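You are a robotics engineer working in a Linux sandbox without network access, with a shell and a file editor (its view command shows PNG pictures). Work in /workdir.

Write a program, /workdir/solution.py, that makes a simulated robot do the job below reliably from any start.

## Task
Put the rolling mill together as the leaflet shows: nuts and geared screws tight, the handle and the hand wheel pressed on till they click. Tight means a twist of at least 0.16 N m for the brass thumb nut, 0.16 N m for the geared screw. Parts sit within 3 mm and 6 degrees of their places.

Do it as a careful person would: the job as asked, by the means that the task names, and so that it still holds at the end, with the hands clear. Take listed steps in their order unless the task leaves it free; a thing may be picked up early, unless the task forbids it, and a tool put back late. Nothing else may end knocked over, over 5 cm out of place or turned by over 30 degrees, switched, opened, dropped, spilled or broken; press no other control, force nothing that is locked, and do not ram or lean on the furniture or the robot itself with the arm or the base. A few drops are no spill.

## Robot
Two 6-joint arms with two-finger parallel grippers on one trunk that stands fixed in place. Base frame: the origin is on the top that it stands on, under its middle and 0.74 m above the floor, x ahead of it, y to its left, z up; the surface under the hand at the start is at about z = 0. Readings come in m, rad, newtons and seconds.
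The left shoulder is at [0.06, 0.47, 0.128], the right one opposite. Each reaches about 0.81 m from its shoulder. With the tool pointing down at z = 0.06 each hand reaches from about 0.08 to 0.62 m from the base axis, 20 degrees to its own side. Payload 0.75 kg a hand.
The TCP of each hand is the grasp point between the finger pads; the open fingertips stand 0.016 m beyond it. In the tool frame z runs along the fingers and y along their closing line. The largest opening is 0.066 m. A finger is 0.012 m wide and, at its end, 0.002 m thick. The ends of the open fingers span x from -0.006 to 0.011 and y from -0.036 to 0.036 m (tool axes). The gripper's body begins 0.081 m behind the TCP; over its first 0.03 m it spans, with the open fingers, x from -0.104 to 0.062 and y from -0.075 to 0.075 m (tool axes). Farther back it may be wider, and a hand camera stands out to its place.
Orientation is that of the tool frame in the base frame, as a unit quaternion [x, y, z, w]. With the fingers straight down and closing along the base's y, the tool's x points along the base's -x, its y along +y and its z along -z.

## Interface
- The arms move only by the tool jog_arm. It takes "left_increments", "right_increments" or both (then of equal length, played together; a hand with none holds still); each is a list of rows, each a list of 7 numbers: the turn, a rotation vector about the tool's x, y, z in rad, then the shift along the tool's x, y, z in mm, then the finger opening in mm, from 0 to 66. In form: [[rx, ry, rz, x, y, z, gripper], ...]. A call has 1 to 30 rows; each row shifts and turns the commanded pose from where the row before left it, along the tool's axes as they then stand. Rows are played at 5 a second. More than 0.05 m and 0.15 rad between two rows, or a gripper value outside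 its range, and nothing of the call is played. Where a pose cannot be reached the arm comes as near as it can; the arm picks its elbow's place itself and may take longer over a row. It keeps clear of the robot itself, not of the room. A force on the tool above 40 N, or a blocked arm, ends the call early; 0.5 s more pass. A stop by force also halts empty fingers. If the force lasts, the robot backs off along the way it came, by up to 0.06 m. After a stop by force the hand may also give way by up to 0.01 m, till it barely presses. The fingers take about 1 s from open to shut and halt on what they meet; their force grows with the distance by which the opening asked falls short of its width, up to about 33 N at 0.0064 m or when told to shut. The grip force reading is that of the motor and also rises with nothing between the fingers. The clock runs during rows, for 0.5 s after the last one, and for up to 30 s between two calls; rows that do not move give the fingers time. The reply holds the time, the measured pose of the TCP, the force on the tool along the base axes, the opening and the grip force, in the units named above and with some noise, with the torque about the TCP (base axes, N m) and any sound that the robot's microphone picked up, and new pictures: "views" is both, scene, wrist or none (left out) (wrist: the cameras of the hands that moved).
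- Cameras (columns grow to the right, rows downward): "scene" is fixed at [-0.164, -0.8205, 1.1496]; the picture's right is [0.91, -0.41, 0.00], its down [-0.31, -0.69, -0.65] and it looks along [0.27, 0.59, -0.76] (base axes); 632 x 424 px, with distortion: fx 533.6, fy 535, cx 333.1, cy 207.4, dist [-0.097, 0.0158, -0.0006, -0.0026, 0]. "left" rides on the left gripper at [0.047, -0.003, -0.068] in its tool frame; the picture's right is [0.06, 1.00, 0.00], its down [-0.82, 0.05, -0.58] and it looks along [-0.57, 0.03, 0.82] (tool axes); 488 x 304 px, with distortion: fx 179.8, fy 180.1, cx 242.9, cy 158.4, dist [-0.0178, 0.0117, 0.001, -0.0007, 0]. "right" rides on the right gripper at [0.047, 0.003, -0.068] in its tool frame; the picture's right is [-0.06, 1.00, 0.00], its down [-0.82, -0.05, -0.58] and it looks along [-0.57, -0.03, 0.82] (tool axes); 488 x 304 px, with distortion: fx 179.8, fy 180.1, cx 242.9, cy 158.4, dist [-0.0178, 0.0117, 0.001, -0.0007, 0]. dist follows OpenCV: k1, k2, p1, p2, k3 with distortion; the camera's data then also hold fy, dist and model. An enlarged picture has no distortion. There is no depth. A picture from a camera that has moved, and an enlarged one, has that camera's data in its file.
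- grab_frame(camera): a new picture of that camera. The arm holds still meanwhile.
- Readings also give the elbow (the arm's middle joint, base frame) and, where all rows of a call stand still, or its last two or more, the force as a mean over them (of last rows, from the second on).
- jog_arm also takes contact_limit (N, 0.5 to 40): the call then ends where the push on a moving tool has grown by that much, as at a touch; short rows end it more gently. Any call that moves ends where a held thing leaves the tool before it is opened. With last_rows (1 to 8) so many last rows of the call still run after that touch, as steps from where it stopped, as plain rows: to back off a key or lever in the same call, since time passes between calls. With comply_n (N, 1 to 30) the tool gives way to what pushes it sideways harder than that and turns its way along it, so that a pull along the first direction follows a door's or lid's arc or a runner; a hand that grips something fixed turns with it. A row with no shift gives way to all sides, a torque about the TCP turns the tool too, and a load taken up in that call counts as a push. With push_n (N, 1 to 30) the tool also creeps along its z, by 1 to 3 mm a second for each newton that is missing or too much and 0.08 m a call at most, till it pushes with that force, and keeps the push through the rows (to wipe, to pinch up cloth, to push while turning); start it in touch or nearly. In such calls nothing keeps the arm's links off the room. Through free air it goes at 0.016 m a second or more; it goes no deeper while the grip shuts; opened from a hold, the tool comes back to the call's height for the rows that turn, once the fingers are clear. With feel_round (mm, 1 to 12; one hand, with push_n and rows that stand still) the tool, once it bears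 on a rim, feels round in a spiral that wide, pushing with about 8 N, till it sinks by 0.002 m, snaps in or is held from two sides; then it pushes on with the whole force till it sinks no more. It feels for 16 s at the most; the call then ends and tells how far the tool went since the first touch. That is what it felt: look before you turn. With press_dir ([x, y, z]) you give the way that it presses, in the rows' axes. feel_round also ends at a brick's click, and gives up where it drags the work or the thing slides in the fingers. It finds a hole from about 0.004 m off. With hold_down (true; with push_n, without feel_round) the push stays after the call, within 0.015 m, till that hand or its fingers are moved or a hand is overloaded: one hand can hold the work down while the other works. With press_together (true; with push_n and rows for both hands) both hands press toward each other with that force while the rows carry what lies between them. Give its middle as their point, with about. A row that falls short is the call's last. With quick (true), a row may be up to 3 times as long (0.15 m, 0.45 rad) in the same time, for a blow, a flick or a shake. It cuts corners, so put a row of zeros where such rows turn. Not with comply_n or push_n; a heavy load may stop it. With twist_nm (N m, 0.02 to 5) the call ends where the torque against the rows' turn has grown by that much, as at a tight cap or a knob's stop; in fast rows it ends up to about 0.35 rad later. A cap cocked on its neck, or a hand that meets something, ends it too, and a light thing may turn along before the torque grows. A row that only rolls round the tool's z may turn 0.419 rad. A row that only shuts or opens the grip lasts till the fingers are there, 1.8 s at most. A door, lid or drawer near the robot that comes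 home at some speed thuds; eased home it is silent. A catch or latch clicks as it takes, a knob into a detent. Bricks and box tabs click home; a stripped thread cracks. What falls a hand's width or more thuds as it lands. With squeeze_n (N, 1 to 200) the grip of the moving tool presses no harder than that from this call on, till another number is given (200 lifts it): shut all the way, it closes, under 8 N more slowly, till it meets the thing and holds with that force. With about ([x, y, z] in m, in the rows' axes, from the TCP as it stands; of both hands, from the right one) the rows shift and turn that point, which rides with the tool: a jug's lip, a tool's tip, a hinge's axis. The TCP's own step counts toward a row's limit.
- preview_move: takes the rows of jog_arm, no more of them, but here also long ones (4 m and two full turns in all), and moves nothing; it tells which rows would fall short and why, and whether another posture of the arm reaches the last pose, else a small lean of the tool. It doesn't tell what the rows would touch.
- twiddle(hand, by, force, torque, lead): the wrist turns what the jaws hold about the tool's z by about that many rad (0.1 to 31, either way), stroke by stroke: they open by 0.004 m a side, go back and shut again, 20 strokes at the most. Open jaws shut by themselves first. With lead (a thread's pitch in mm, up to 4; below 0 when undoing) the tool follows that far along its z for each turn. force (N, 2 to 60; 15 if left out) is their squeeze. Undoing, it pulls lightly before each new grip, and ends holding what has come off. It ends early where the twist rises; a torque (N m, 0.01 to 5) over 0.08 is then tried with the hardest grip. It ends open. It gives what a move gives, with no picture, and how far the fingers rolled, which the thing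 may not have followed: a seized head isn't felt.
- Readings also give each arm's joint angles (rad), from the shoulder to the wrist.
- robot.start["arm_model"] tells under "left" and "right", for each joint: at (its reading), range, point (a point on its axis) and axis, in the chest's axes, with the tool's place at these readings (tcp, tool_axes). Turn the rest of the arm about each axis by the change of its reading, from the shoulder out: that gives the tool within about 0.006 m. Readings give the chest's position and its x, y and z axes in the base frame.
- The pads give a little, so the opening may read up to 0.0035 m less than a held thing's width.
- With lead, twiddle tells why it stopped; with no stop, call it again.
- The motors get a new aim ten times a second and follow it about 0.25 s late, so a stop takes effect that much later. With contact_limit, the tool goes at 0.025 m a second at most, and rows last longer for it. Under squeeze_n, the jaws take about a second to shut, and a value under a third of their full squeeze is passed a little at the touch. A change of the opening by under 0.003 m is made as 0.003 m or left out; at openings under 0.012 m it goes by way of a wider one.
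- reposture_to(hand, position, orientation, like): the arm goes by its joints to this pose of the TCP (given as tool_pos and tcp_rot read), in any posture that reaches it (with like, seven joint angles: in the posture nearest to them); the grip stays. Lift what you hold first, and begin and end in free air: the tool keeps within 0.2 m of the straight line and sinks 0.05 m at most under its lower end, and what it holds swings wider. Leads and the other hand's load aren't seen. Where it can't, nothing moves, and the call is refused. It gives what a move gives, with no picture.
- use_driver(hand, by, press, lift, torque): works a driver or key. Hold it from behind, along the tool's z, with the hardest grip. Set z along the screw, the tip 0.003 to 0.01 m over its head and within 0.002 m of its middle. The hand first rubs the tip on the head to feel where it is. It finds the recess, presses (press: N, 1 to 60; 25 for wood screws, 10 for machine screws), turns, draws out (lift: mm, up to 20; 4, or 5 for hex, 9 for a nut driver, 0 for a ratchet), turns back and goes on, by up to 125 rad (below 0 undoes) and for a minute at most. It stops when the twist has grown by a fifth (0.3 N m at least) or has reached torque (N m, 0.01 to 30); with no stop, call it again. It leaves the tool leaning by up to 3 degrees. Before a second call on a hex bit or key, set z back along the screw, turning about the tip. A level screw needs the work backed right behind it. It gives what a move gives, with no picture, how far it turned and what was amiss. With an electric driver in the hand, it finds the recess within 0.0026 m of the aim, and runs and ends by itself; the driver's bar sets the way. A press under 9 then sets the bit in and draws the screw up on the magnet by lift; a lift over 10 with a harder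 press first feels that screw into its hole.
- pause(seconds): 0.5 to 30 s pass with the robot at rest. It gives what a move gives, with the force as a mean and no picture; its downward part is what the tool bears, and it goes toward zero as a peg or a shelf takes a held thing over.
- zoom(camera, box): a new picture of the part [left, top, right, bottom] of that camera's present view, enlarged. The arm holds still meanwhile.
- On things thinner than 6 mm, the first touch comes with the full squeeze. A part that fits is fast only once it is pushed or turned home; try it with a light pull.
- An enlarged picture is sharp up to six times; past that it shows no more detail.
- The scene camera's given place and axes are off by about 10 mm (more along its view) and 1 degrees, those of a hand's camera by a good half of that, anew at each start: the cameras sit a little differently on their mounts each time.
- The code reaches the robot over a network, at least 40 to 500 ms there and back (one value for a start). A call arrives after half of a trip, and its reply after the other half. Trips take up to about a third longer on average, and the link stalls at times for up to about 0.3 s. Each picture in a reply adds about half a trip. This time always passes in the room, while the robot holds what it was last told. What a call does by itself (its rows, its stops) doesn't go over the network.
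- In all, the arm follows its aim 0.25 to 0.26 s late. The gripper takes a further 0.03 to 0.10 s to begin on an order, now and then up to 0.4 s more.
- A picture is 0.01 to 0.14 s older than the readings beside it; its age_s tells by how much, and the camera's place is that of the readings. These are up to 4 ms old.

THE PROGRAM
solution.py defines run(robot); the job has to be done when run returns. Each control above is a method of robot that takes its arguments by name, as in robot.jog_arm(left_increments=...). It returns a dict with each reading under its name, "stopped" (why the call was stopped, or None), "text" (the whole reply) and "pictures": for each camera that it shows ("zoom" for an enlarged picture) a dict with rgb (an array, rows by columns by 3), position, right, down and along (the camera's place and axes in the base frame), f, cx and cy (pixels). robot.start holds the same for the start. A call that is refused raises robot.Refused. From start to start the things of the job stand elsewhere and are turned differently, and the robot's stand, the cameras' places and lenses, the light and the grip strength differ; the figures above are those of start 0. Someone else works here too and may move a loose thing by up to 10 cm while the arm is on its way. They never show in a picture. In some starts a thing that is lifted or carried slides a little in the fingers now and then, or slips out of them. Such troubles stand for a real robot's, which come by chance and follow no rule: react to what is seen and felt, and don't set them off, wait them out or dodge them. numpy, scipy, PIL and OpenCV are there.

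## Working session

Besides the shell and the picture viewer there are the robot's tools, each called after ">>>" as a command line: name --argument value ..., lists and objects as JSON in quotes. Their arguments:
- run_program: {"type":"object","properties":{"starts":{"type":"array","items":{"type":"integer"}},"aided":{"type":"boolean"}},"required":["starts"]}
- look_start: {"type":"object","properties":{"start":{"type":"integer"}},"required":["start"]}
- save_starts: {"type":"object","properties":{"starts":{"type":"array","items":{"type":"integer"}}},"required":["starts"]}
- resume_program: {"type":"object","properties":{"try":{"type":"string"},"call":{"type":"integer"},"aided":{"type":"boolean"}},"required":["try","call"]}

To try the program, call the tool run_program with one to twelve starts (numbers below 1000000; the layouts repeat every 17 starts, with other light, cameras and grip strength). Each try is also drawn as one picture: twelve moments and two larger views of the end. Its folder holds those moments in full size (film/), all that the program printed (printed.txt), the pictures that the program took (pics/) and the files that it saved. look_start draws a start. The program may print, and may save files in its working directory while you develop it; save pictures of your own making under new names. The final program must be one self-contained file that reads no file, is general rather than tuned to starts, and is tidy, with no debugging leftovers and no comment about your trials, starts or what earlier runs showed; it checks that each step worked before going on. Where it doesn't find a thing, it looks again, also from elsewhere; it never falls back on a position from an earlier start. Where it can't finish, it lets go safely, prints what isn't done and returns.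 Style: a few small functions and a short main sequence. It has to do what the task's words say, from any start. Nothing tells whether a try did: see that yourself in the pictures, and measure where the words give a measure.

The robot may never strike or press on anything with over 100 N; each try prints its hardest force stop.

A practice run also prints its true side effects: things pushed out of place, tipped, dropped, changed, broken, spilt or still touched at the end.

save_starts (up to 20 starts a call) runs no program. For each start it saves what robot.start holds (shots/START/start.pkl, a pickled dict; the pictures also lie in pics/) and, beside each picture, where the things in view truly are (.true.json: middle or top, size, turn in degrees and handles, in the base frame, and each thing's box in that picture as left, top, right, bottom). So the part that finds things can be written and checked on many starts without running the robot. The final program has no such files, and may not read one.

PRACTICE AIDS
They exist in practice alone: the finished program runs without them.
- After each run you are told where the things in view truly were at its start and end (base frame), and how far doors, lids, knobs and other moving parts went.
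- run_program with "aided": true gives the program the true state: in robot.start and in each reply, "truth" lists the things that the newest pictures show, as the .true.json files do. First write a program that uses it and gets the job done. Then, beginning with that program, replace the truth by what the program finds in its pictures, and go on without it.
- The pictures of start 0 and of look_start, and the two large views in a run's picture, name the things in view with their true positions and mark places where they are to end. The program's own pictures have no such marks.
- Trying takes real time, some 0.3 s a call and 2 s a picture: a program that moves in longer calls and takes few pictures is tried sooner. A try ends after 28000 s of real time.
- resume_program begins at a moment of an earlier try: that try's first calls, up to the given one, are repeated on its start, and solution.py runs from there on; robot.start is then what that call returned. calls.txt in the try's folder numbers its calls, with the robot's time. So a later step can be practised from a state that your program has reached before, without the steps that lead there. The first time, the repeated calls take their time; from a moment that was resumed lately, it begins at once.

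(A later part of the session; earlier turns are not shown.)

```bash
cd /workdir/dev; wc -l *.py | tail -50; cat plan.py
```

```text
    17 st3.py
   169 start.py
    39 steps.py
    26 stiff.py
    16 stiff2.py
   266 survey.py
     9 sv.py
    10 t1.py
    17 t10.py
    11 t11.py
    34 t12.py
    13 t13.py
    15 t14.py
    17 t15.py
    19 t16.py
     7 t17.py
    18 t18.py
    20 t19.py
    10 t2.py
    11 t20.py
    13 t21.py
    29 t22.py
    13 t23.py
    21 t24.py
    13 t25.py
    16 t26.py
    15 t27.py
    11 t28.py
    20 t29.py
    21 t3.py
    12 t30.py
    14 t31.py
    14 t4.py
    11 t5.py
    16 t6.py
    12 t7.py
    11 t8.py
    14 t9.py
    23 tp.py
    20 tp2.py
   150 view.py
   201 world.py
    81 x1.py
    21 x2.py
    23 x3.py
    10 x4.py
    17 x5.py
    29 x6.py
    18 x7.py
  4576 total
# ---------------------------------------------------------------- taking and putting

def reach_for(cell, carry):
    """Bring the open fingers round the part, looking at it on the way; whether it lies as the plan took it to."""
    arm, thing, hold = carry.arm, carry.source.thing, carry.grasp.tool
    arm.opening, thing.pose = carry.take[2], carry.take[1] @ inv(hold)
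    cell.travel(arm, arm.eased(thing.pose @ hold @ shift(z=-65)))
    believed = Thing(thing.kind, thing.pose)
    if not (thing.sure or cell.identify(arm, thing, 0.44)):
        raise Mishap(f'the {thing.kind.name} is not there')
    if thing.kind is not believed.kind or angle_between(thing.pose, believed.pose) > 6 or np.linalg.norm(thing.middle - believed.middle) > 8:
        return False
    arm.go(arm.eased(thing.pose @ hold @ shift(z=-25)), within=3)
    if not cell.see_part(arm, thing, [thing.pose]):
        raise Mishap(f'the {thing.kind.name} is not where it was')
    arm.go(thing.pose @ hold, within=1.3, tries=3, pace=10, **{'contact_limit': 20} if carry.source.margin < 0 else {})
    say('  at part', round(thing.share, 2), dif(thing.pose @ hold, arm.tool), arm.force)
    if arm.off(thing.pose @ hold) > 4:
        raise Mishap(f'the hand does not get to the {thing.kind.name}')
    if carry.grasp.grazes:
        arm.go(shift(z=-2.5) @ thing.pose @ hold, tries=1, pace=3, touching=True)
        arm.push(6, -Z, 5)
        say('  grazed', dif(thing.pose @ hold, arm.tool), arm.force)
    return True


def lift(cell, carry):
    """Shut the fingers on the part and lift it."""
    arm, thing, grip = carry.arm, carry.source.thing, inv(carry.arm.tool) @ carry.source.thing.pose
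    arm.grip(0.0, rest=2, squeeze_n=200)
    say('  gripped', round(arm.width, 2), 'of', carry.grasp.width, 'force', arm.reply[arm.name + '_finger_force'])
    if abs(arm.width - carry.grasp.width + 0.5) > 3:
        raise Mishap(f'the fingers missed the {thing.kind.name}')
    thing.grip, thing.sure = shift(y=-apply(grip @ carry.grasp.tool, (2.5, 0, 13))[1]) @ grip, False
    arm.held, arm.hold = thing, arm.width
    if arm.go(pose(carry.source.way * max(40, carry.source.heights[-1])) @ arm.tool, tries=1, pace=15, contact_limit=25):
        let_go(arm, carry.take[2])
        raise Mishap(f'the {thing.kind.name} is stuck')
    before = thing.grip  #dbg
    cell.see_load(arm)
    say('  in hand', round(thing.share, 2), round(arm.width, 2), dif(before, thing.grip))


def let_go(arm, opening):
    thing, arm.held = arm.held, None
    thing.pose, thing.grip = arm.tool @ thing.grip, None
    arm.grip(opening, rest=2)


def withdraw(cell, arm, way, far):
    """Draw the open hand back from what it has let go, along its own axis or along `way`, whichever is freer."""
    ways = (-arm.tool[:3, 2], way)
    rooms = [sum(cell.room(pose(each * h) @ arm.tool, arm.opening, most=2) for h in (6, 12, 20, 30)) for each in ways]
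    arm.go(arm.eased(pose(ways[int(rooms[1] > rooms[0] + 1)] * far) @ arm.tool), tries=1, pace=15)


def set_down(cell, arm, where, opening):
    """Stand the held part on the table in this pose."""
    thing = arm.held
    cell.travel(arm, arm.eased(shift(z=45) @ where @ inv(thing.grip)))
    cell.see_load(arm)
    arm.go(shift(z=8) @ where @ inv(thing.grip), pace=15)
    for _ in range(2):
        if (arm.tool @ thing.grip)[2, 3] > where[2, 3] + 1.5:
            arm.go(shift(z=-3) @ where @ inv(thing.grip), tries=1, pace=4, touching=True, contact_limit=20)
    say('  set down', dif(where, arm.tool @ thing.grip), arm.force)
    let_go(arm, opening)
    thing.pose = where
    withdraw(cell, arm, Z, 55)


def lay_aside(cell, arm):
    """Lay the held part on a free spot, whichever way up it is held."""
    thing, turns = arm.held, np.array([spin(Z, turn) for turn in range(0, 360, 30)])
    tools = []
    for spot, T in itertools.product(free_spots(cell, thing), turns @ pose(turn=arm.tool[:3, :3])):
        low = min(apply(T @ thing.grip, thing.kind.shape.skin)[:, 2].min(), apply(T, hand_shape(round(arm.width)).skin)[:, 2].min() - 3)
        tools.append(shift(*spot, -low) @ T)
    tools.sort(key=lambda T: float(arm.effort(T)))
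    tool = next((T for T in tools if cell.room(shift(z=10) @ T, min(arm.width + 16, OPEN)) > 8), tools[0])
    set_down(cell, arm, tool @ thing.grip, arm.width + 16)


class Fitting:
    """A held part on its way into its seat."""

    def __init__(self, cell, carry, step):
        self.cell, self.arm, self.thing, self.step = cell, carry.arm, carry.arm.held, step
        self.seat = step.seat @ inv(carry.target.pose) @ carry.put[1] @ inv(carry.grasp.tool)
        self.planned, self.release = carry.put[1], carry.put[3]

    @property
    def way(self):
        return self.cell.frame.pose[:3, :3] @ self.step.way

    @property
    def offset(self):
        """From the seat to the part, in the frame's axes."""
        return (inv(self.cell.frame.pose) @ self.arm.tool @ self.thing.grip)[:3, 3] - self.seat[:3, 3]

    @property
    def height(self):
        return self.offset @ self.step.way

    @property
    def aside(self):
        return np.linalg.norm(np.cross(self.offset, self.step.way))

    def aim(self, height, outward=0.0):
        return self.step.at(self.cell, shift(x=outward) @ self.seat, height) @ inv(self.thing.grip)

    def approach(self):
        over = 160 - apply(self.seat, self.thing.kind.shape.skin)[:, 2].min() if self.step.way is Z else 0
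        self.cell.travel(self.arm, self.arm.eased(self.aim(max(over, self.step.entry + 25))))
        if over > self.step.entry + 40:
            self.look()

    def look(self):
        """Measure the mill and the part afresh."""
        f0, g0 = self.cell.frame.pose, self.thing.grip  #dbg
        if not self.cell.see_mill(self.arm):
            raise Mishap('the mill is not where it was')
        seen, last = self.cell.see_load(self.arm), self.aim(self.release)
        say('  look', seen, 'mill', round(self.cell.frame.share, 2), dif(f0, self.cell.frame.pose), 'load', round(self.thing.share, 2), dif(g0, self.thing.grip), self.offset)
        if not seen or angle_between(last, self.planned) > 8 and (
                not self.arm.reaches(last) or self.cell.room(last, self.arm.width + 4, most=2) < -2):
            raise Mishap(f'the {self.thing.kind.name} has shifted in the fingers')

    def line_up(self):
        """Hold the part just before its first narrow place, as exactly as the camera and the joints allow."""
        self.arm.go(self.aim(self.step.entry + 12), within=3, pace=15)
        self.look()
        for _ in range(4):
            self.arm.go(self.aim(min(self.height - 2, self.step.entry + 3) if self.aside < 2.5 else self.height), tries=1, pace=3, touching=self.height < self.step.entry + 1)
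            say('  near', self.offset, angle_between(self.aim(0), self.arm.tool).round(2))
            if self.aside < 1.8 and self.height < self.step.entry + 5.5:
                break

    def sink(self, height, enough, pace, outward=0.0):
        """Move in to this height; whether the part got as far as `enough`. If it seems not to, it may have slid in the fingers."""
        for _ in range(2):
            before = self.height
            if before > enough:
                self.arm.go(self.aim(height, outward), tries=1, pace=pace, touching=True, contact_limit=16)
                say('  sink', self.offset, 'to', height, self.arm.force)
            if self.height > before - 6:
                break
        if self.height > enough:
            g0 = self.thing.grip  #dbg
            self.cell.see_load(self.arm)
            say('  short', round(self.thing.share, 2), dif(g0, self.thing.grip), self.offset)
        return self.height <= enough and self.aside < 7

    def feel(self, enough):
        """Feel round for the way in; whether the part got as far as `enough`."""
        self.arm.push(6, -self.way, feel_round=3)
        say('  felt', self.offset, self.arm.force)
        self.arm.relax()
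        say('  relaxed', self.offset, self.arm.force)
        return self.height <= enough and self.aside < 7

    def enter(self):
        """Move in till the part may be let go; whether it got there."""
        entered, deep, outward = self.step.entry - 3.5, self.release + 2.5, self.step.outward
        if not (self.sink(max(self.step.entry - 7, self.release - 1.5), entered, 3) or self.feel(entered)):
            return False
        for side in (1, -1, 1.6) if outward else (0,):
            if side not in (0, 1):
                self.arm.go(self.aim(self.height + 6, side * outward), tries=1, pace=3, touching=True)
            if self.sink(self.release - 1.5, deep, 7, side * outward):
                return True
        return self.feel(deep)

    def draw_out(self):
        """Go back to before the first narrow place; whether the part came along."""
        self.arm.go(pose(self.way * (self.step.entry + 9 - self.height)) @ self.arm.tool, tries=2, pace=6, contact_limit=14)
        say('  drawn out', self.offset, self.arm.force)
        return self.height > self.step.entry


def insert(cell, carry, step):
    """Bring the held part into its seat and let it go there; gives the seat, turned as the part is.
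    After pressing, the opened hand springs against the wheel; it is brought back so as not to drag the wheel off."""
    fitting, arm = Fitting(cell, carry, step), carry.arm
    for each in cell.arms:
        each.clicked = False
    try:
        fitting.approach()
        for _ in range(4):
            fitting.line_up()
            if fitting.enter() or not fitting.draw_out():
                break
        else:
            raise Mishap(f'the {step.kind.name} does not go in')
        if step.kind is WHEEL and fitting.height < step.rest + 4:
            press_home(cell, arm, -fitting.way, comply_n=2)
            arm.relax()
    except Slip:
        say('SLIP', fitting.offset)
        if fitting.aside > 15:
            raise
    holding = arm.tool
    let_go(arm, carry.put[2])
    if step.kind is WHEEL and arm.off(holding) > 3.5:
        say('  sprang', dif(holding, arm.tool))
        arm.go(holding, within=2.5, tries=4, pace=6)
        say('  back', dif(holding, arm.tool), arm.force)
    withdraw(cell, arm, fitting.way, 35)
    return fitting.seat


def inspect(cell, step, thing, seat, rest):
    """Look whether a part stands in its seat at the height `rest`, and again from elsewhere if it seems not to.
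    It is left with the pose in which it was seen."""
    arm, found, spins = cell.busy, None, step.kind is HANDLE and rest > 0
    stands = [(rest, 0)] + [(h, 0) for h in {*np.arange(5, 21, 5.0), step.entry} if rest + 3 < h <= step.entry]
    stands += [(rest, turn) for turn in range(-85, 90, 10) if step.kind is HANDLE]
    for look in range(3):
        thing.pose = step.at(cell, seat, rest)
        cell.view_from_best(arm, thing, elsewhere=look > 0)
        cell.see_mill(arm)
        aimed, way = Thing(thing.kind, step.at(cell, seat, rest)), cell.frame.pose[:3, :3] @ step.way
        guesses = [step.at(cell, seat, height) @ spin(Z, turn) for height, turn in stands]
        if cell.see_part(arm, thing, guesses, 0.7 + 1.8 * np.abs(way), (1, 1, 3) if step.kind is HANDLE else 3):
            offset = thing.middle - aimed.middle
            say('  inspect', round(thing.share, 2), cell.frame.pose[:3, :3].T @ offset, dif(aimed.pose, thing.pose)[3:])
            turn = np.degrees(np.abs(step_of(inv(aimed.pose) @ thing.pose)[3:]))
            if offset @ way < 2.8 and np.linalg.norm(np.cross(offset, way)) < 2.8 and (turn < (7, 7, 180 if spins else 5)).all():
                return True
            if found is not None:
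                return False
            found = thing.pose
        elif not cell.frame.sure:
            cell.find_mill(arm)
    if found is None:
        raise Mishap(f'the {step.kind.name} is not in the mill')
    thing.pose = found
    return False


# ---------------------------------------------------------------- screwing and pressing home

THREADS = {NUT: (1.25, 21.6, 5, 15), SCREW: (1.5, 49, 41, 8)}  # lead, width of the head, height of the fingertips, light squeeze
STROKE, FREE_RUN = 5.2, 34.0  # rad: one turn of the wrist, and how far a thread surely runs before it seats
TIGHT, ENOUGH = 0.25, 0.19  # N m: the twist aimed at, and the least that will do if the fingers slip


def press_home(cell, arm, way, **options):
    """Press harder and harder till it clicks, or till the hand has gone too far for that."""
    start = arm.tool[:3, 3]
    for force in (12, 16, 20, 24, 27, 30):
        if not cell.clicked and np.linalg.norm(arm.tool[:3, 3] - start) < 12:
            arm.push(force, way, 8, **options)
            say('  pressed', force, arm.tool[:3, 3], arm.force, arm.clicked)


def come_over(cell, step, thing, tip, opening, roll):
    """Bring a hand upright over a part in the mill, with its last joint at `roll`, and look at the part from there.
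    Gives the arm and the pose in which the fingertips are at the part's height `tip`."""
    upright = shift(*thing.pose[:3, 3] + Z * (tip + 16)) @ DOWN
    arm = min(cell.arms, key=lambda each: backward(upright, each.side)[1])
    upright = upright @ spin(Z, np.degrees(arm.side * arm.joints(upright)[5] + roll))
    if step.kind.turn:
        upright = nearest([pose(upright[:3, 3], flattened(thing.pose)[:3, :3]) @ DOWN @ spin(Z, turn) for turn in (0, 180)], upright)
    arm.opening, hold = opening, inv(pose(thing.pose[:3, 3])) @ upright
    cell.travel(arm, arm.eased(shift(z=40) @ upright))
    arm.go(arm.eased(shift(z=22) @ upright), within=3)
    before = thing.pose  #dbg
    if not cell.see_part(arm, thing, [thing.pose], (3, 3, 1)):
        raise Mishap(f'the {step.kind.name} is not where it was')
    say('  over', arm.name, round(thing.share, 2), dif(before, thing.pose))
    return arm, pose(thing.pose[:3, 3]) @ hold


def clasp(arm, width, squeeze):
    """Shut the fingers on a head of about this width."""
    arm.grip(0.0, rest=1 + (squeeze > 30), squeeze_n=squeeze)
    if arm.width < width - 7:
        raise Mishap('the fingers missed the head')


def run_down(arm, width, squeeze, fast):
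    """One stroke with a light grip, of which so many rad go fast; whether the twist rose."""
    clasp(arm, width, squeeze)
    return any(arm.roll(turn, pace, twist_nm=0.1) for turn, pace in ((fast, 0.41), (STROKE - fast, 0.1)) if turn > 0.05)


def pull_tight(arm, width):
    """Turn on in small steps with the hardest grip; the highest twist felt beyond the wrist's own friction."""
    arm.roll(0.06, 0.1)
    friction, peak = max(arm.twist, 0.0), 0.0
    log = []  #dbg
    clasp(arm, width, 200)
    for k in range(16):
        if peak < TIGHT and (k < 10 or peak > 0.1):
            arm.roll(0.025 if arm.twist > friction + 0.07 else 0.04, 0.1)
            peak = max(peak, arm.twist - friction)
            log.append(round(float(arm.twist), 2))  #dbg
    say('  pulled', round(friction, 2), log, round(arm.width, 1))
    return peak


def come_to(arm, goal, within):
    """Bring the open fingers to their place round a head, if they are off it."""
    if arm.off(goal) > within:
        arm.adjust(goal)
    if arm.off(goal) > 4.5:
        raise Mishap('the fingers do not get round the head')


def tighten(cell, step, thing):
    """Run a nut or a screw down its thread and pull it tight; whether it is tight."""
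    lead, width, tip, squeeze = THREADS[step.kind]
    left = np.clip((inv(cell.frame.pose) @ thing.pose)[2, 3] - step.seat[2, 3], 0, step.rest + 1)
    arm, start = come_over(cell, step, thing, tip, width + 12, -STROKE / 2)
    turned, peaks, seated = 0.0, [0.0], False
    arm.settle()
    for _ in range(18):
        goal = shift(z=-min(lead * turned / 2 / np.pi, left)) @ start
        come_to(arm, goal, 1.8)
        before = arm.q[5]
        d0 = dif(goal, arm.tool)  #dbg
        if seated:
            peaks.append(pull_tight(arm, width))
            seated = peaks[-1] > 0.1
        else:
            seated = run_down(arm, width, squeeze, np.clip(FREE_RUN - turned, 0, STROKE)) or turned > FREE_RUN
        turn = abs(arm.q[5] - before)
        say('  stroke', d0[:3], round(turned + turn, 1), seated, 'w', round(arm.width, 1), 'twist', round(arm.twist, 2), arm.tool[:3, 3] - goal[:3, 3])
        arm.grip(width + 12, squeeze_n=200)
        if max(peaks) > (TIGHT if len(peaks) < 4 else ENOUGH) or len(peaks) > 6:
            break
        if arm.tool[2, 3] < goal[2, 3] - 3:
            arm.adjust(shift(z=3) @ arm.tool)
        if arm.roll(-turn, 0.41, twist_nm=0.16):
            raise Mishap('the open fingers catch on something')
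        if not seated:
            arm.play([[0, 0, 0, 0, 0, lead * turn / 2 / np.pi]])
        turned += turn
    arm.go(arm.eased(shift(z=30) @ arm.tool), tries=1)
    return max(peaks) > ENOUGH


def square_handle(cell, arm, thing, touch):
    """Turn the loose handle by its hub till its bar lies along the mill; gives the hand's pose `touch`, turned with it."""
    for _ in range(4):
        guesses = [flattened(thing.pose, thing.pose[2, 3]) @ spin(Z, turn) for turn in range(-90, 90, 15)]
        cell.see_mill(arm)
        if not cell.see_part(arm, thing, guesses, (2, 2, 1), (1, 1, 5)):
            break
        turn = (heading_of(inv(cell.frame.pose) @ thing.pose) + 90) % 180 - 90
        touch = nearest([pose(touch[:3, 3], flattened(thing.pose)[:3, :3]) @ DOWN @ spin(Z, half) for half in (0, 180)], touch)
        say('  handle turn', round(turn, 1), round(thing.share, 2), round(cell.frame.share, 2))
        if abs(turn) < 2:
            return touch
        arm.go(arm.eased(shift(z=22) @ touch), within=3)
        arm.go(shift(z=-8) @ touch, within=1.2, tries=3, pace=6)
        arm.grip(0.0, squeeze_n=15)
        arm.roll(np.radians(turn), 0.05)
        arm.grip(40, squeeze_n=200)
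        touch, thing.pose = touch @ spin(Z, turn), thing.pose @ spin(Z, -turn)
        arm.go(arm.eased(shift(z=22) @ touch), within=3)
    if abs((heading_of(inv(cell.frame.pose) @ thing.pose) + 90) % 180 - 90) > 3.5:
        raise Mishap('the handle does not lie along the mill')
    return touch


def press_handle(cell, step, thing):
    """Press the handle home with the tips of the shut fingers; whether it clicked."""
    arm, touch = come_over(cell, step, thing, 25.5, 40, 0)
    if not cell.clicked:
        touch = square_handle(cell, arm, thing, touch)
    arm.grip(0.0, squeeze_n=200)
    arm.go(touch @ shift(-4, 0, -3), pace=6, tries=3, within=1.5, touching=True)
    press_home(cell, arm, -Z)
    arm.go(arm.eased(shift(z=30) @ arm.tool), tries=1)
    arm.opening = 40
    return cell.clicked


def press_wheel(cell, step, thing):
    """Press the wheel home with a fingertip on each side of its hole; whether it clicked."""
    face, way = cell.frame.pose @ shift(*step.seat[:3, 3] + X * (step.rest + 21.6)), cell.frame.pose[:3, 0]
    options = [(arm, face @ spin(Y, lean) @ DOWN @ spin(Z, roll) @ shift(-edge, 0, -16))
               for arm in cell.arms for lean in (55, 45, 35) for roll, edge in ((0, 9), (180, -1))]
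    arm, touch = min(options, key=lambda each: each[0].effort(each[1]) / 10 + each[1][2, 2] * -3 - cell.room(pose(way * 12) @ each[1], 20, most=10))
    arm.opening = 20
    cell.travel(arm, arm.eased(pose(way * 25 + Z * 25) @ touch))
    if not cell.see_mill(arm):
        raise Mishap('the mill is not where it was')
    touch = cell.frame.pose @ shift(*step.seat[:3, 3] + X * (step.rest + 21.6)) @ inv(face) @ touch
    arm.go(pose(way * 12) @ touch, pace=10)
    arm.go(pose(way * 2) @ touch, pace=4, tries=3, within=1.5, touching=True)
    say('  at wheel', touch[:3, 2], touch[:3, 0], dif(touch, arm.tool), arm.force)
    press_home(cell, arm, -way, comply_n=2)
    arm.go(pose(way * 25) @ arm.tool)
    return cell.clicked


def fasten(cell, step, thing, seat):
    """Screw or press a part home from where it rests; whether it is fast and in its place."""
    for _ in range(4):
        try:
            fast = {HANDLE: press_handle, WHEEL: press_wheel}.get(step.kind, tighten)(cell, step, thing)
        except Mishap:
            say('MISHAP', sys.exc_info()[1])
            get_clear(cell.busy)
            fast = False
        if inspect(cell, step, thing, seat, 0) and fast:
            return True
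    return False


# ---------------------------------------------------------------- the job

def get_clear(arm):
    """Open an empty hand and raise it."""
    if not arm.parked:
        arm.grip(max(arm.opening, arm.width + 12), squeeze_n=200)
        arm.go(arm.eased(shift(z=np.clip(260 - arm.tool[2, 3], 0, 60)) @ arm.tool), tries=1)


def recover(cell, arm, thing):
    """After a mishap with a part: get the hand free and forget where the part was. Gives the point to look near."""
    with contextlib.suppress(Mishap):
        if arm.held and arm.width > arm.hold - 4:
            lay_aside(cell, arm)
    with contextlib.suppress(Mishap):
        if arm.held:
            thing.pose, thing.grip, arm.held = arm.tool @ thing.grip, None, None
        get_clear(arm)
    if not cell.frame.sure:
        cell.find_mill(arm)
    cell.things.remove(thing)
    if thing.share < 0.65:
        cell.doubted.append(thing)
    return thing.middle


def choose(cell, step):
    """The loose part to use for a step, or None. A bearing not yet seen from close by may be of either height."""
    things = [thing for thing in cell.loose() if thing.kind is step.kind or thing.kind in twins(step.kind) and not thing.sure]
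    thing = min(things, default=None, key=lambda each: (each.kind is not step.kind, not each.sure,
                                                        np.linalg.norm(each.middle - apply(cell.frame.pose, step.seat[:3, 3]))))
    if thing:
        thing.kind = step.kind
    return thing


def bring(cell, step, carry, target):
    """Carry a part to its seat or to a stop on the way; gives the seat if it got there."""
    if not reach_for(cell, carry):
        return None
    lift(cell, carry)
    if carry.target is target:
        return insert(cell, carry, step)
    return set_down(cell, carry.arm, carry.put[1] @ inv(carry.grasp.tool), carry.put[2])


def install(cell, step):
    """Carry out a step of the leaflet; whether it is done. A part that twice sits badly is taken out and looked at afresh."""
    lost, stuck, misfits = None, None, 0
    for _ in range(14):
        if not stuck and (lost is not None or not choose(cell, step)):
            search(cell, step.kind, lost)
        thing, lost = stuck or choose(cell, step), None
        if not thing or sum(arm.bumps for arm in cell.arms) > 6:
            say('none known')
            return False
        source, target = step.place(cell, thing, thing.pose) if stuck else Place(cell, thing, thing.pose), step.place(cell, thing)
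        carry, stuck = stuck and misfits % 2 == 0 and part_way(source, target) or plan(source, target), None
        if not carry:
            say('no plan', thing.kind.name, thing.middle.round(), round(angle(thing.pose[:3, 2], Z)))
            cell.things.remove(thing)
            cell.doubted.append(thing)
            lost = thing.middle
            continue
        say('PLAN', thing.kind.name, thing.middle.round(), carry.arm.name, round(carry.cost, 1), 'w', carry.grasp.width, 'tilt', round(angle(carry.take[1][:3, 2], -Z)), round(angle(carry.put[1][:3, 2], -Z)), 'drop', round(carry.put[3], 1), 'direct' if carry.target is target else carry.target.pose[:3, 3], 'BOLD' * (source.margin < 0))
        try:
            seat = bring(cell, step, carry, target)
            if seat is None:
                continue
            rest = 0 if step.kind is WHEEL and cell.clicked else step.rest
            if not inspect(cell, step, thing, seat, rest):
                stuck, thing.sure, misfits = thing, True, misfits + 1
                continue
            done = not rest or fasten(cell, step, thing, seat)
        except Mishap:
            say('MISHAP', sys.exc_info()[1], carry.arm.tool[:3, 3].round())
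            carry.grasp.discourage()
            lost = recover(cell, cell.busy, thing)
            continue
        thing.seat = seat
        cell.place_mill(cell.frame.pose)
        cell.rebuild_mill()
        return done
    return False
```

```bash
cd /workdir/dev; cat world.py grasp.py steps.py
```

```text
# ---------------------------------------------------------------- the work place

class Cell:
    """The arms and what is known of the things. `mill` is the frame together with the parts that are seated in it,
    and `doubted` are the sightings of parts that came to nothing."""

    def __init__(self, robot):
        self.arms = [Arm(robot, 'left'), Arm(robot, 'right')]
        self.calibration = Calibration(self.arms)
        self.things = [Thing(ROBOT, np.eye(4)), Thing(WALL, np.eye(4)), Thing(WALL, shift(BACK_WALL, 400) @ spin(Z, -90))]
        self.boards, self.frame, self.mill, self.doubted, self.surveys = [], None, FRAME, [], 0
        self.place_wall(NEAREST_WALL)

    @property
    def clicked(self):
        return any(arm.clicked for arm in self.arms)

    @property
    def busy(self):
        """The arm that is at work."""
        return min(self.arms, key=lambda arm: arm.parked)

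    def place_wall(self, y):
        self.things[1].pose, self.arms[0].rear = shift(y=y), y - shoulder(1)[1] - 60

    def place_mill(self, where):
        self.frame.pose = where
        for thing in self.things:
            if thing.seat is not None:
                thing.pose = where @ thing.seat

    def rebuild_mill(self):
        shape = Shape(2.0).add(FRAME.shape, np.eye(4))
        for thing in self.things:
            if thing.seat is not None:
                shape.add(thing.kind.rough, thing.seat)
        self.mill = Kind('mill', shape, None, 360)

    def loose(self):
        """The things that are neither part of the mill nor in a hand."""
        return [thing for thing in self.things if thing.seat is None and thing.grip is None and thing is not self.frame]

    def missing(self):
        """The kinds of the parts whose places are not known."""
        return [kind for kind in PARTS for _ in range(kind.count - sum(thing.kind is kind for thing in self.things))]

    def near(self, point, skip=None, reach=60.0):
        """The things that are known to stand where they may hide something at this point."""
        return [thing for thing in self.things if thing is not skip and (thing.seat is not None or thing in (self.frame, *self.boards)) and
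                np.linalg.norm(thing.middle - point) < thing.kind.shape.ball[1] + reach]

    def room(self, tool, opening, skip=None, most=25.0, load=None):
        """How far the hand and its load stay from the table, from all things and from where the robot lets no finger go."""
        fingers = apply(tool, [(0, a * (opening / 2 + 10), -40) for a in (-1, 1)])
        for x, y, radius, top in ((0, 0, 88, 130), (60, 470, 141, 170), (60, -470, 141, 170)):
            most = min(most, np.maximum(np.hypot(*(fingers[:, :2] - (x, y)).T) - radius, fingers[:, 2] - top).min())
        for shape, T in [(hand_shape(round(opening)), tool)] + ([(load.kind.shape, tool @ load.grip)] if load else []):
            low, back = (shape.skin @ T[2, :3]).min() + T[2, 3], inv(T)
            most = min(most, low)
            for thing in self.things:
                if thing is not skip and thing.grip is None and thing.middle[2] + thing.kind.shape.ball[1] + most > low:
                    most = shape.gap(thing.kind.shape, back @ thing.pose, most)
        return most

    def route(self, arm, goal, level):
        """A way to the goal at this height, and by how much it comes too near to anything."""
        stations = [arm.tool] + [arm.eased(shift(z=level - T[2, 3]) @ T) for T in (arm.tool, goal) if T[2, 3] < level - 10] + [goal]
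        path = np.vstack([arm.sweep(a, b) for a, b in zip(stations, stations[1:])])
        tools = np.vstack([[arm.tool], forward(path + arm.errors[:6], arm.side)[0]])
        rooms = np.array([self.room(T, arm.width if arm.held else arm.opening, load=arm.held) for T in tools])
        needs = [rooms[k] - 2 + 0.25 * np.linalg.norm(tools[:, :3, 3] - tools[k, :3, 3], axis=1) for k in (0, -1)]
        return path, (np.minimum(np.minimum(*needs), 22) - rooms).max()

    def travel(self, arm, goal):
        """Go to a pose in free air, over whatever stands between, with the other arm out of the way."""
        for other in self.arms:
            if other is not arm and not other.parked:
                self.park(other)
        self.fly(arm, goal)

    def fly(self, arm, goal):
        far, best = np.linalg.norm(goal[:2, 3] - arm.tool[:2, 3]) > 60, (None, np.inf)
        for level in (130 * far, 180, 220, 260, 300, 350):
            best = min(best, self.route(arm, goal, level), key=lambda each: each[1])
            if best[1] <= 0:
                break
        arm.parked = False
        arm.follow(best[0])

    def park(self, arm):
        self.fly(arm, look_poses(arm, (260, 400 * arm.side, 0), 365, headings=(0,), slopes=(0, -10, 10))[0])
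        arm.parked = True

    def view_from_best(self, arm, thing, elsewhere=False):
        """Go to a pose nearby from which much of a thing shows, and its height too; if asked, from another side than now.
        Tells whether there is such a pose."""
        poses = look_poses(arm, thing.middle, 140 + thing.kind.shape.ball[1], range(-180, 180, 20), (35, 45, 55))
        costs = 0.1 * np.abs((arm.joints(poses) - arm.q) * [4, 4, 3, 1, 1, 0.6]).sum(1) + 0.03 * arm.effort(poses)
        if elsewhere:
            costs += np.linalg.norm((poses @ arm.mount - arm.camera)[:, :3, 3], axis=1) < 90
        best, others = (-np.inf, None), self.near(thing.middle, thing)
        for k in np.argsort(costs)[:30]:
            back = inv(poses[k] @ arm.mount)
            if 1 - costs[k] > best[0] and self.room(poses[k], arm.opening) > 15:
                hiding = [arm.fingers()] + [(other.kind.shape, back @ other.pose) for other in others]
                shown = [len(View.any().edges(thing.kind.rough, back @ thing.pose, each, 100)[0]) for each in (hiding, ())]
                best = max(best, (shown[0] / max(shown[1], 1) - costs[k], poses[k]), key=lambda each: each[0])
        if best[1] is not None:
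            self.travel(arm, best[1])
        return best[1] is not None

    def picture(self, arm, things, margin=8.0):
        """An enlarged picture of these things, with a margin in mm."""
        points = np.vstack([apply(inv(arm.mount) @ thing.grip if thing is arm.held else inv(arm.camera) @ thing.pose, thing.kind.shape.skin)
                            for thing in things])
        return arm.zoom_on(points, 3 + 180 * margin / points[:, 2].mean())

    def hand(self, arm):
        """What the hand hides from its camera."""
        return [arm.fingers()] + ([(arm.held.kind.shape, inv(arm.mount) @ arm.held.grip)] if arm.held else [])

    def see_mill(self, arm):
        """Measure where the mill stands as this arm sees it from here, looking wider if need be.
        False if it should show but does not."""
        flat, back = flattened(self.frame.pose), inv(arm.camera)
        others = self.hand(arm) + [(thing.kind.shape, back @ thing.pose) for thing in self.loose()
                                   if thing.kind in PARTS and np.linalg.norm(thing.middle - self.frame.middle) < 130]
        if len(View.any().edges(self.mill.shape, back @ flat, others)[0]) < 20 or self.track_mill(arm, flat, others, 0.34):
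            return True
        view = arm.zoom([0, 0, 488, 304])
        starts = match(view, self.mill.shape, [back @ flat @ spin(Z, turn) for turn in range(-45, 46, 3)], 120, others, scale=2)
        fits = [view.fit(self.mill.shape, view.fit(self.mill.shape, start, spread(15, 8), others)[0], spread(5, 3), others) for _, start in starts[:6]]
        seen, _, share = max(fits, key=lambda fit: fit[2], default=(back @ flat, None, 0))
        say('  wide look', [round(fit[2], 2) for fit in fits], dif(self.frame.pose, arm.camera @ seen))
        return self.track_mill(arm, flattened(arm.camera @ seen), others, 0.34 if share > 0.57 else 0.52)

    def track_mill(self, arm, guess, others, least):
        """Measure the mill near a guess; whether at least this share of its edges shows."""
        view = self.picture(arm, [Thing(FRAME, guess)], 0)
        seen, _, self.frame.share = track(view, self.mill, inv(arm.camera) @ guess, spread((2.5, 2.5, 1.5), (0.4, 0.4, 1)), others, 10)
        self.frame.sure = self.frame.share > least
        if self.frame.sure:
            self.place_mill(arm.camera @ seen)
        return self.frame.sure

    def find_mill(self, arm):
        """Look for the mill from farther off: it may have been pushed."""
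        poses = [T for T in look_poses(arm, self.frame.middle, 280, range(-120, 121, 40), (20, 35), 85) if self.room(T, arm.opening) > 15]
        for T in sorted(poses, key=lambda each: float(arm.effort(each)))[:4]:
            self.travel(arm, T)
            if self.see_mill(arm):
                return
        raise Mishap('the mill is not to be found')

    def see_load(self, arm):
        """Measure how the part sits in the fingers, in which it may have slid or swung; whether it was found."""
        thing, back, pinch = arm.held, inv(arm.mount), shift(2.5, 0, 12)
        view, down = self.picture(arm, [thing], 12), arm.tool[2, :3] * [-1, 0, -1]
        others = view.blockers(self.near(arm.tool[:3, 3], thing))
        for swings, slides, mm, least in (((0,), (0,), 2, 0.6), ((0, -9, 9, -20, 20, -35, 35), (0, 5, -5, 10), 3, 0.42)):
            covariance = carry(spread((mm, 0.5, mm), (2, 6, 2)), inv(thing.grip) @ pinch)
            guesses = [back @ pose(down * slide) @ pinch @ spin(Y, swing) @ inv(pinch) @ thing.grip for swing in swings for slide in slides]
            seen, _, thing.share = max((track(view, thing.kind, guess, covariance, others, 8) for guess in guesses),
                                       key=lambda fit: fit[2] - np.linalg.norm(step_of(inv(fit[0]) @ back @ thing.grip) * [1, 1, 1, 50, 50, 50]) / 170)
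            if thing.share > least:
                thing.grip = arm.mount @ seen
                return True
        return False

    def identify(self, arm, thing, least):
        """Make sure from close by what a part is and how it lies; whether at least this share of its edges shows."""
        kinds = [kind for kind in twins(thing.kind) if sum(other.kind is kind and other.seat is not None for other in self.things) < kind.count]
        found = recognise(self.picture(arm, [thing], 22), kinds, thing, self.near(thing.middle, thing), self.boards)
        say('  identify', thing.kind.name, found and (found.kind.name, round(found.share, 2), found.middle - thing.middle, round(angle(found.pose[:3, 2], Z))))
        thing.share = found.share if found else 0.0
        thing.sure = thing.share > least
        if thing.sure:
            thing.kind, thing.pose = found.kind, unspun(found.kind, nearest(found.pose @ symmetries(found.kind), thing.pose), thing.pose)
        return thing.sure

    def see_part(self, arm, thing, guesses, mm=(3, 3, 0.8), degrees=3):
        """Measure a part that should be within a few `mm` of one of these poses; whether it is there."""
        view = self.picture(arm, [Thing(thing.kind, guess) for guess in guesses], 10)
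        others = view.blockers(self.near(thing.middle, thing))
        fits = [track(view, thing.kind, inv(arm.camera) @ guess, lying(thing.kind, guess, mm, degrees), others, 3 * max(mm[0], 1.2)) for guess in guesses]
        seen, _, thing.share = max(fits, key=lambda fit: fit[2])
        if len(guesses) > 1: say('     guesses', [(round(fit[2], 2), dif(guesses[0], arm.camera @ fit[0])[:3].tolist()) for fit in fits])  #dbg
        if thing.share > 0.42:
            thing.pose = arm.camera @ seen
        return thing.share > 0.42


def heading_of(T):
    return np.degrees(np.arctan2(T[1, 0], T[0, 0]))


def flattened(T, z=0.0):
    """The pose stood upright at this height."""
    return shift(*T[:2, 3], z) @ spin(Z, heading_of(T))


# ---------------------------------------------------------------- ways to hold a part

# where the fingers pinch: the point, the closing line, the width there and how far the fingertips go past the point
PINCHES = {
    SHORT: [((0, 0, 12), X, 29.2, 3), ((11.5, 0, 11), Y, 44, 4), ((0, 12, 11), Z, 22, 3)],
    TALL: [((0, 0, 24), X, 29.2, 3), ((11.5, 0, 17.5), Y, 44, 4), ((0, 12, 17.5), Z, 35, 3)],
    BLACK: [((0, 0, 14.5), X, 29.2, 3), ((11.5, 0, 9), Y, 44, 4), ((0, 12, 9), Z, 18, 3)],
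    PLAIN: [((0, 0, -6), X, 32, 6)],
    GROOVED: [((0, 0, -8), X, 32, 6)],
    TABLE: [((0, 0, 60), X, 53.6, 3), ((0, 9, 60), X, 53.6, 3), ((0, 0, 35), Y, 16, 4), ((0, 0, 35), X, 16, 4), ((21, 0, 59), Y, 44, 4)],
    GUARD: [((0, 0, 90), Y, 44, 4), ((0, 0, 55), Y, 44, 4), ((0, 19, 55), X, 19, 3), ((0, -19, 55), X, 19, 3)],
    BRIDGE: [((0, 0, 20), X, 16.1, 6), ((0, 0, 20), Y, 16.1, 6), ((0, 22, 4.85), Z, 9.7, 6), ((28, 0, 4.85), Z, 9.7, 6)],
    WASHER: [((0, 0, 1), X, 17.6, 2.5), ((0, 0, 1), X, 17.6, 0)],
    NUT: [((0, 0, 9.5), X, 21.6, 5), ((0, 0, 10), X, 21.6, 2), ((0, 0, 6), X, 21.6, 2)],
    SCREW: [((0, 0, 46.5), X, 46.6, 5.5), ((0, 0, 44), X, 46.6, 2), ((0, 0, 27), X, 15.8, 3)],
    GEAR: [((0, 0, 6.5), X, 46.6, 4), ((0, 0, 17.5), X, 17.6, 3.5)],
    HANDLE: [((0, 0, 5.5), X, 17, 4), ((0, 0, 19), Y, 17, 5), ((17, 0, 19), Z, 11.8, 3.5), ((-17, 0, 19), Z, 11.8, 3.5)],
    WHEEL: [((0, 0, 16), X, 55.6, 5), ((0, 0, 13), X, 55.6, 2), ((0, 0, 3.5), X, 19, 2)]}
REGRASP, RISKS = 3.0, {SCREW: 15, WASHER: 40, TABLE: 1.5, PLAIN: 15, GROOVED: 15, HANDLE: 3}  # the cost of setting a part down


class Grasp:
    """`tool` is the tool's pose in the part's axes; `slant` is the angle between the fingers and the part's axis.
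    With a grasp that `grazes`, the fingertips go on down to the top on which the part lies."""

    def __init__(self, kind, pinch, rank, degrees, sign):
        point, closing, self.width, bite = pinch
        start = -Z if closing[2] == 0 else Y
        way = spin(closing, degrees)[:3, :3] @ start
        self.kind, self.slant = kind, angle(way, -Z)
        self.tool = pose(point, np.c_[np.cross(sign * closing, way), sign * closing, way]) @ shift(-1.2 if kind in (NUT, SCREW) else -2.5, 0, bite - 16)
        self.grazes = not bite
        if self.grazes:
            corner = min(apply(self.tool, [(-1, 0, 16), (9, 0, 16)]), key=lambda each: each[2])
            self.tool = pose((point - corner) * [0, min(self.slant / 40, 0.7), 1] + 2.5 * Z) @ self.tool
        self.cost = 0.3 * rank + self.grazes * (3 + self.slant / 4) + 0.05 * max(0, -apply(inv(self.tool), kind.shape.ball[0])[0])

    def possible(self):
        return hand_shape(round(self.width + 3)).gap(self.kind.shape, inv(self.tool), 2) > 0.3

    def discourage(self):
        """Make this grasp and those like it a little dearer, after it has failed."""
        for other in grasps(self.kind):
            other.cost += 0.8 * (other.width == self.width and angle_between(other.tool, self.tool) < 20)


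@functools.lru_cache(None)
def grasps(kind):
    return [Grasp(kind, pinch, rank, degrees, sign) for rank, pinch in enumerate(PINCHES[kind])
            for degrees in np.arange(-180, 180, 7.5) for sign in ((1, -1) if kind.turn else (1,))]


@functools.lru_cache(None)
def symmetries(kind):
    turned = [spin(Z, degrees) for degrees in range(0, 360, kind.turn or 10)]
    middle = pose(kind.shape.ball[0] * Z)
    return np.array(turned + [T @ middle @ spin(X, 180) @ inv(middle) for T in turned if kind.flips])


class Place:
    """A pose at which a part is taken or let go. It leaves along `way`, must be reached at all these `heights`
    along it, and may be let go between the two heights of `drop`. The hand keeps `margin` from all else."""

    def __init__(self, cell, thing, where, way=Z, heights=(0, 35), drop=(0, 0), slant=180):
        self.cell, self.thing, self.way, self.heights, self.drop = cell, thing, way, heights, drop
        self.pose, self.grasps, self.checked, self.margin = where, grasps(thing.kind), {}, 1.5
        self.tools = where @ symmetries(thing.kind) @ np.array([grasp.tool for grasp in self.grasps])[:, None]
        able = (self.tools[..., 2, 2] < 0.15) & np.array([grasp.slant <= slant for grasp in self.grasps])[:, None]
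        able &= (self.tools[..., 2, :] @ HAND_CORNERS.T).min(-1) > 4
        self.costs = {arm: np.full(able.shape, np.inf) for arm in cell.arms}
        for arm in cell.arms:
            self.costs[arm][able] = np.max([arm.effort(pose(way * h) @ self.tools[able]) for h in heights], axis=0)

    def option(self, arm, g):
        """The cheapest free way to use a grasp here: (cost, tool pose, opening, height of letting go), or an endless cost."""
        if (arm, g) not in self.checked:
            costs, best = self.costs[arm][g], (np.inf,)
            for s in np.argsort(costs)[:24]:
                if costs[s] < best[0] - 0.3 and self.grasps[g].possible:
                    best = min(best, self.free(self.tools[g, s], self.grasps[g], costs[s]), key=lambda each: each[0])
            self.checked[arm, g] = best
        return self.checked[arm, g]

    def free(self, tool, grasp, cost):
        room = lambda height, opening: self.cell.room(pose(self.way * height) @ tool, opening, skip=self.thing, most=8)
        for play in (16, 8) if self.margin > 0 else (9, 5):
            opening = min(grasp.width + play, OPEN)
            for height in np.unique(np.linspace(self.drop[0], self.drop[1], 4)) if room(self.drop[1], opening) > self.margin else ():
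                least = room(height, opening)
                if least > self.margin and all(room(h, opening) > self.margin + 1 for h in (height + 15, height + 30, self.heights[-1])):
                    return cost + (8 - least) / 6 + 3 * max(-least, 0) + (height - self.drop[0]) / 8 + (16 - play) / 16, tool, opening, height
        return np.inf,

    def best_costs(self, arm):
        """For each grasp what it costs here, as far as that has been checked."""
        return np.array([self.checked.get((arm, g), (cost,))[0] for g, cost in enumerate(self.costs[arm].min(1))])


class Carry:
    """One hand takes a part at one place and lets it go at another; `take` and `put` are options of these places."""

    def __init__(self, source, target, arm, g):
        self.arm, self.grasp, self.g, self.source, self.target = arm, source.grasps[g], g, source, target
        self.put = target.option(arm, g)
        self.take = source.option(arm, g) if self.put[0] < np.inf else self.put
        self.cost = self.take[0] + self.put[0] + self.grasp.cost


def bounds(source, target):
    """For each arm and grasp, what carrying a part between two places costs at least."""
    return np.array([source.best_costs(arm) + target.best_costs(arm) for arm in source.costs]) + [grasp.cost for grasp in source.grasps]


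def direct(source, target, limit=np.inf):
    """The cheapest carry from one place to another that costs less than the limit, or None."""
    best, least = None, bounds(source, target)
    for n, g in zip(*np.unravel_index(np.argsort(least, axis=None), least.shape)):
        if least[n, g] >= limit - 0.3:
            break
        carry = Carry(source, target, source.cell.arms[n], g)
        if carry.cost < limit:
            best, limit = carry, carry.cost
    return best


def free_spots(cell, thing):
    """Places on the bare table with room for a part: some that both arms reach well and some near the part."""
    grid = np.array([(x, y, 5.0) for x in range(110, 490, 15) for y in range(-330, 340, 15)])
    room = np.min([-other.kind.shape.depth(apply(inv(other.pose), grid)) for other in cell.things
                   if other is not thing and other.seat is None], axis=0) - min(np.ptp(thing.kind.shape.bounds, axis=0).max() / 2, 70)
    stretch = np.max([np.linalg.norm((grid - shoulder(side))[:, :2], axis=1) for side in (1, -1)], axis=0)
    spots = []
    for cost in [stretch] * 4 + [np.linalg.norm(grid - thing.middle, axis=1)] * 2:
        k = np.argmin(cost - 2 * np.minimum(room, 50) + 1e4 * (room < 12))
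        spots += [grid[k, :2]] * bool(room[k] >= 12)
        room = np.where(np.linalg.norm(grid - grid[k], axis=1) < 40, 0, room)
    return spots


def stops(source, rests):
    """Places on the table at which the part could be let go in these rests."""
    cell, thing = source.cell, source.thing
    return [Place(cell, thing, shift(*spot) @ spin(Z, heading) @ rest) for spot in free_spots(cell, thing)
            for rest in rests for heading in thing.kind.headings(rest, 30)]


def whole_way(source, target):
    """The first carry on the cheapest way to the target, straight there or by way of the table; or None."""
    kind, best = source.thing.kind, direct(source, target)
    limit = (best.cost if best else 60.0) - REGRASP
    risk = {stop: RISKS.get(kind, 0) if stop.pose[2, 2] > 0.999 else 2 for stop in (stops(source, kind.rests) if limit > 1 else ())}
    for n in range(60):
        least = {stop: bounds(source, stop).min() + bounds(stop, target).min() + risk[stop] for stop in risk}
        stop = min(least, key=least.get, default=None)
        if stop is None or least[stop] > limit - 0.5 or best and n >= 10:
            break
        extra, there = risk.pop(stop), direct(source, stop, limit)
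        onward = there and direct(stop, target, limit - there.cost - extra)
        if onward:
            best, limit = there, there.cost + onward.cost + extra
    return best


def part_way(source, target):
    """A carry to a free spot that turns the part as far as it can towards the way it is to lie; or None.
    The part may be let go a little short of a rest, to topple into it."""
    kind = source.thing.kind
    turns = lambda T, rest: [each[2, :3] for each in T @ symmetries(kind)] @ rest[2, :3]
    for rest in sorted(kind.rests, key=lambda each: -turns(target.pose, each).max()):
        up = (source.pose @ symmetries(kind))[turns(source.pose, rest).argmax(), 2, :3]
        for lie in (rest, kind.short_of(rest, up)):
            ranked = sorted(stops(source, [lie]), key=lambda stop: bounds(source, stop).min())
            carry = next(filter(None, (direct(source, stop) for stop in ranked[:12])), None)
            if carry:
                return carry
    return None


def plan(source, target):
    """The next carry for a part, if need be with the fingers squeezing in beside it; or None."""
    for source.margin in (1.5, -2.5):
        source.checked.clear()
        carry = whole_way(source, target) or part_way(source, target)
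        if carry:
            return carry
    return None
# ---------------------------------------------------------------- the leaflet

class Step:
    """A part and its seat in the frame's axes. It comes in along `way`, meets its first narrow place `entry` mm before
    the seat, may be let go between the two heights of `drop`, and stays at the height `rest` till it is screwed or pressed home.
    A block slides down its slot pressed `outward`, so as to pass the end of the roller."""

    def __init__(self, kind, seat, entry, drop=(0, 0), rest=0.0, way=Z, outward=0.0):
        self.kind, self.seat, self.entry, self.drop, self.rest, self.way, self.outward = kind, seat, entry, drop, rest, way, outward

    def place(self, cell, thing, where=None):
        """The seat as a place; or else the pose on the way there at which the part got stuck."""
        frame = cell.frame.pose
        way, heights = frame[:3, :3] @ self.way, (0, self.entry + 8)
        if where is None:
            return Place(cell, thing, frame @ self.seat, way, heights, self.drop, 30 if self.kind is NUT else 180)
        return Place(cell, thing, where, way, heights)

    def at(self, cell, seat, height):
        return cell.frame.pose @ pose(self.way * height) @ seat


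ENDS, LYING = (-1, 1), spin(Y, 90)
STEPS = [*[Step(SHORT, shift(48 * a, 0, 34), 84, (14, 23)) for a in ENDS],
         Step(PLAIN, shift(z=56.5) @ LYING, 17),
         *[Step(TALL, shift(48 * a, 0, 56), 62, (0, 6), outward=2.5 * a) for a in ENDS],
         Step(GROOVED, shift(z=90.3) @ LYING, 17),
         *[Step(BLACK, shift(48 * a, 0, 91), 27, (5, 8), outward=2.5 * a) for a in ENDS],
         Step(TABLE, shift(0, -42.2, 14), 14),
         Step(GUARD, shift(-75, 0, 14), 13),
         Step(BRIDGE, shift(z=118), 28),
         *[Step(WASHER, shift(48 * a, 26 * a, 128), 18, (3, 9)) for a in ENDS],
         *[Step(NUT, shift(48 * a, 26 * a, 130), 16, (7.5, 7.5), 7.4) for a in ENDS],
         *[Step(SCREW, shift(48 * a, 0, 110), 18, (9.5, 9.5), 9.3) for a in ENDS],
         Step(GEAR, shift(z=150), 10),
         Step(HANDLE, shift(z=170), 10, (4.5, 5.5), 1.2),
         Step(WHEEL, shift(69, 0, 56.5) @ LYING, 19.5, (3.5, 3.5), 2.6, way=X)]
```

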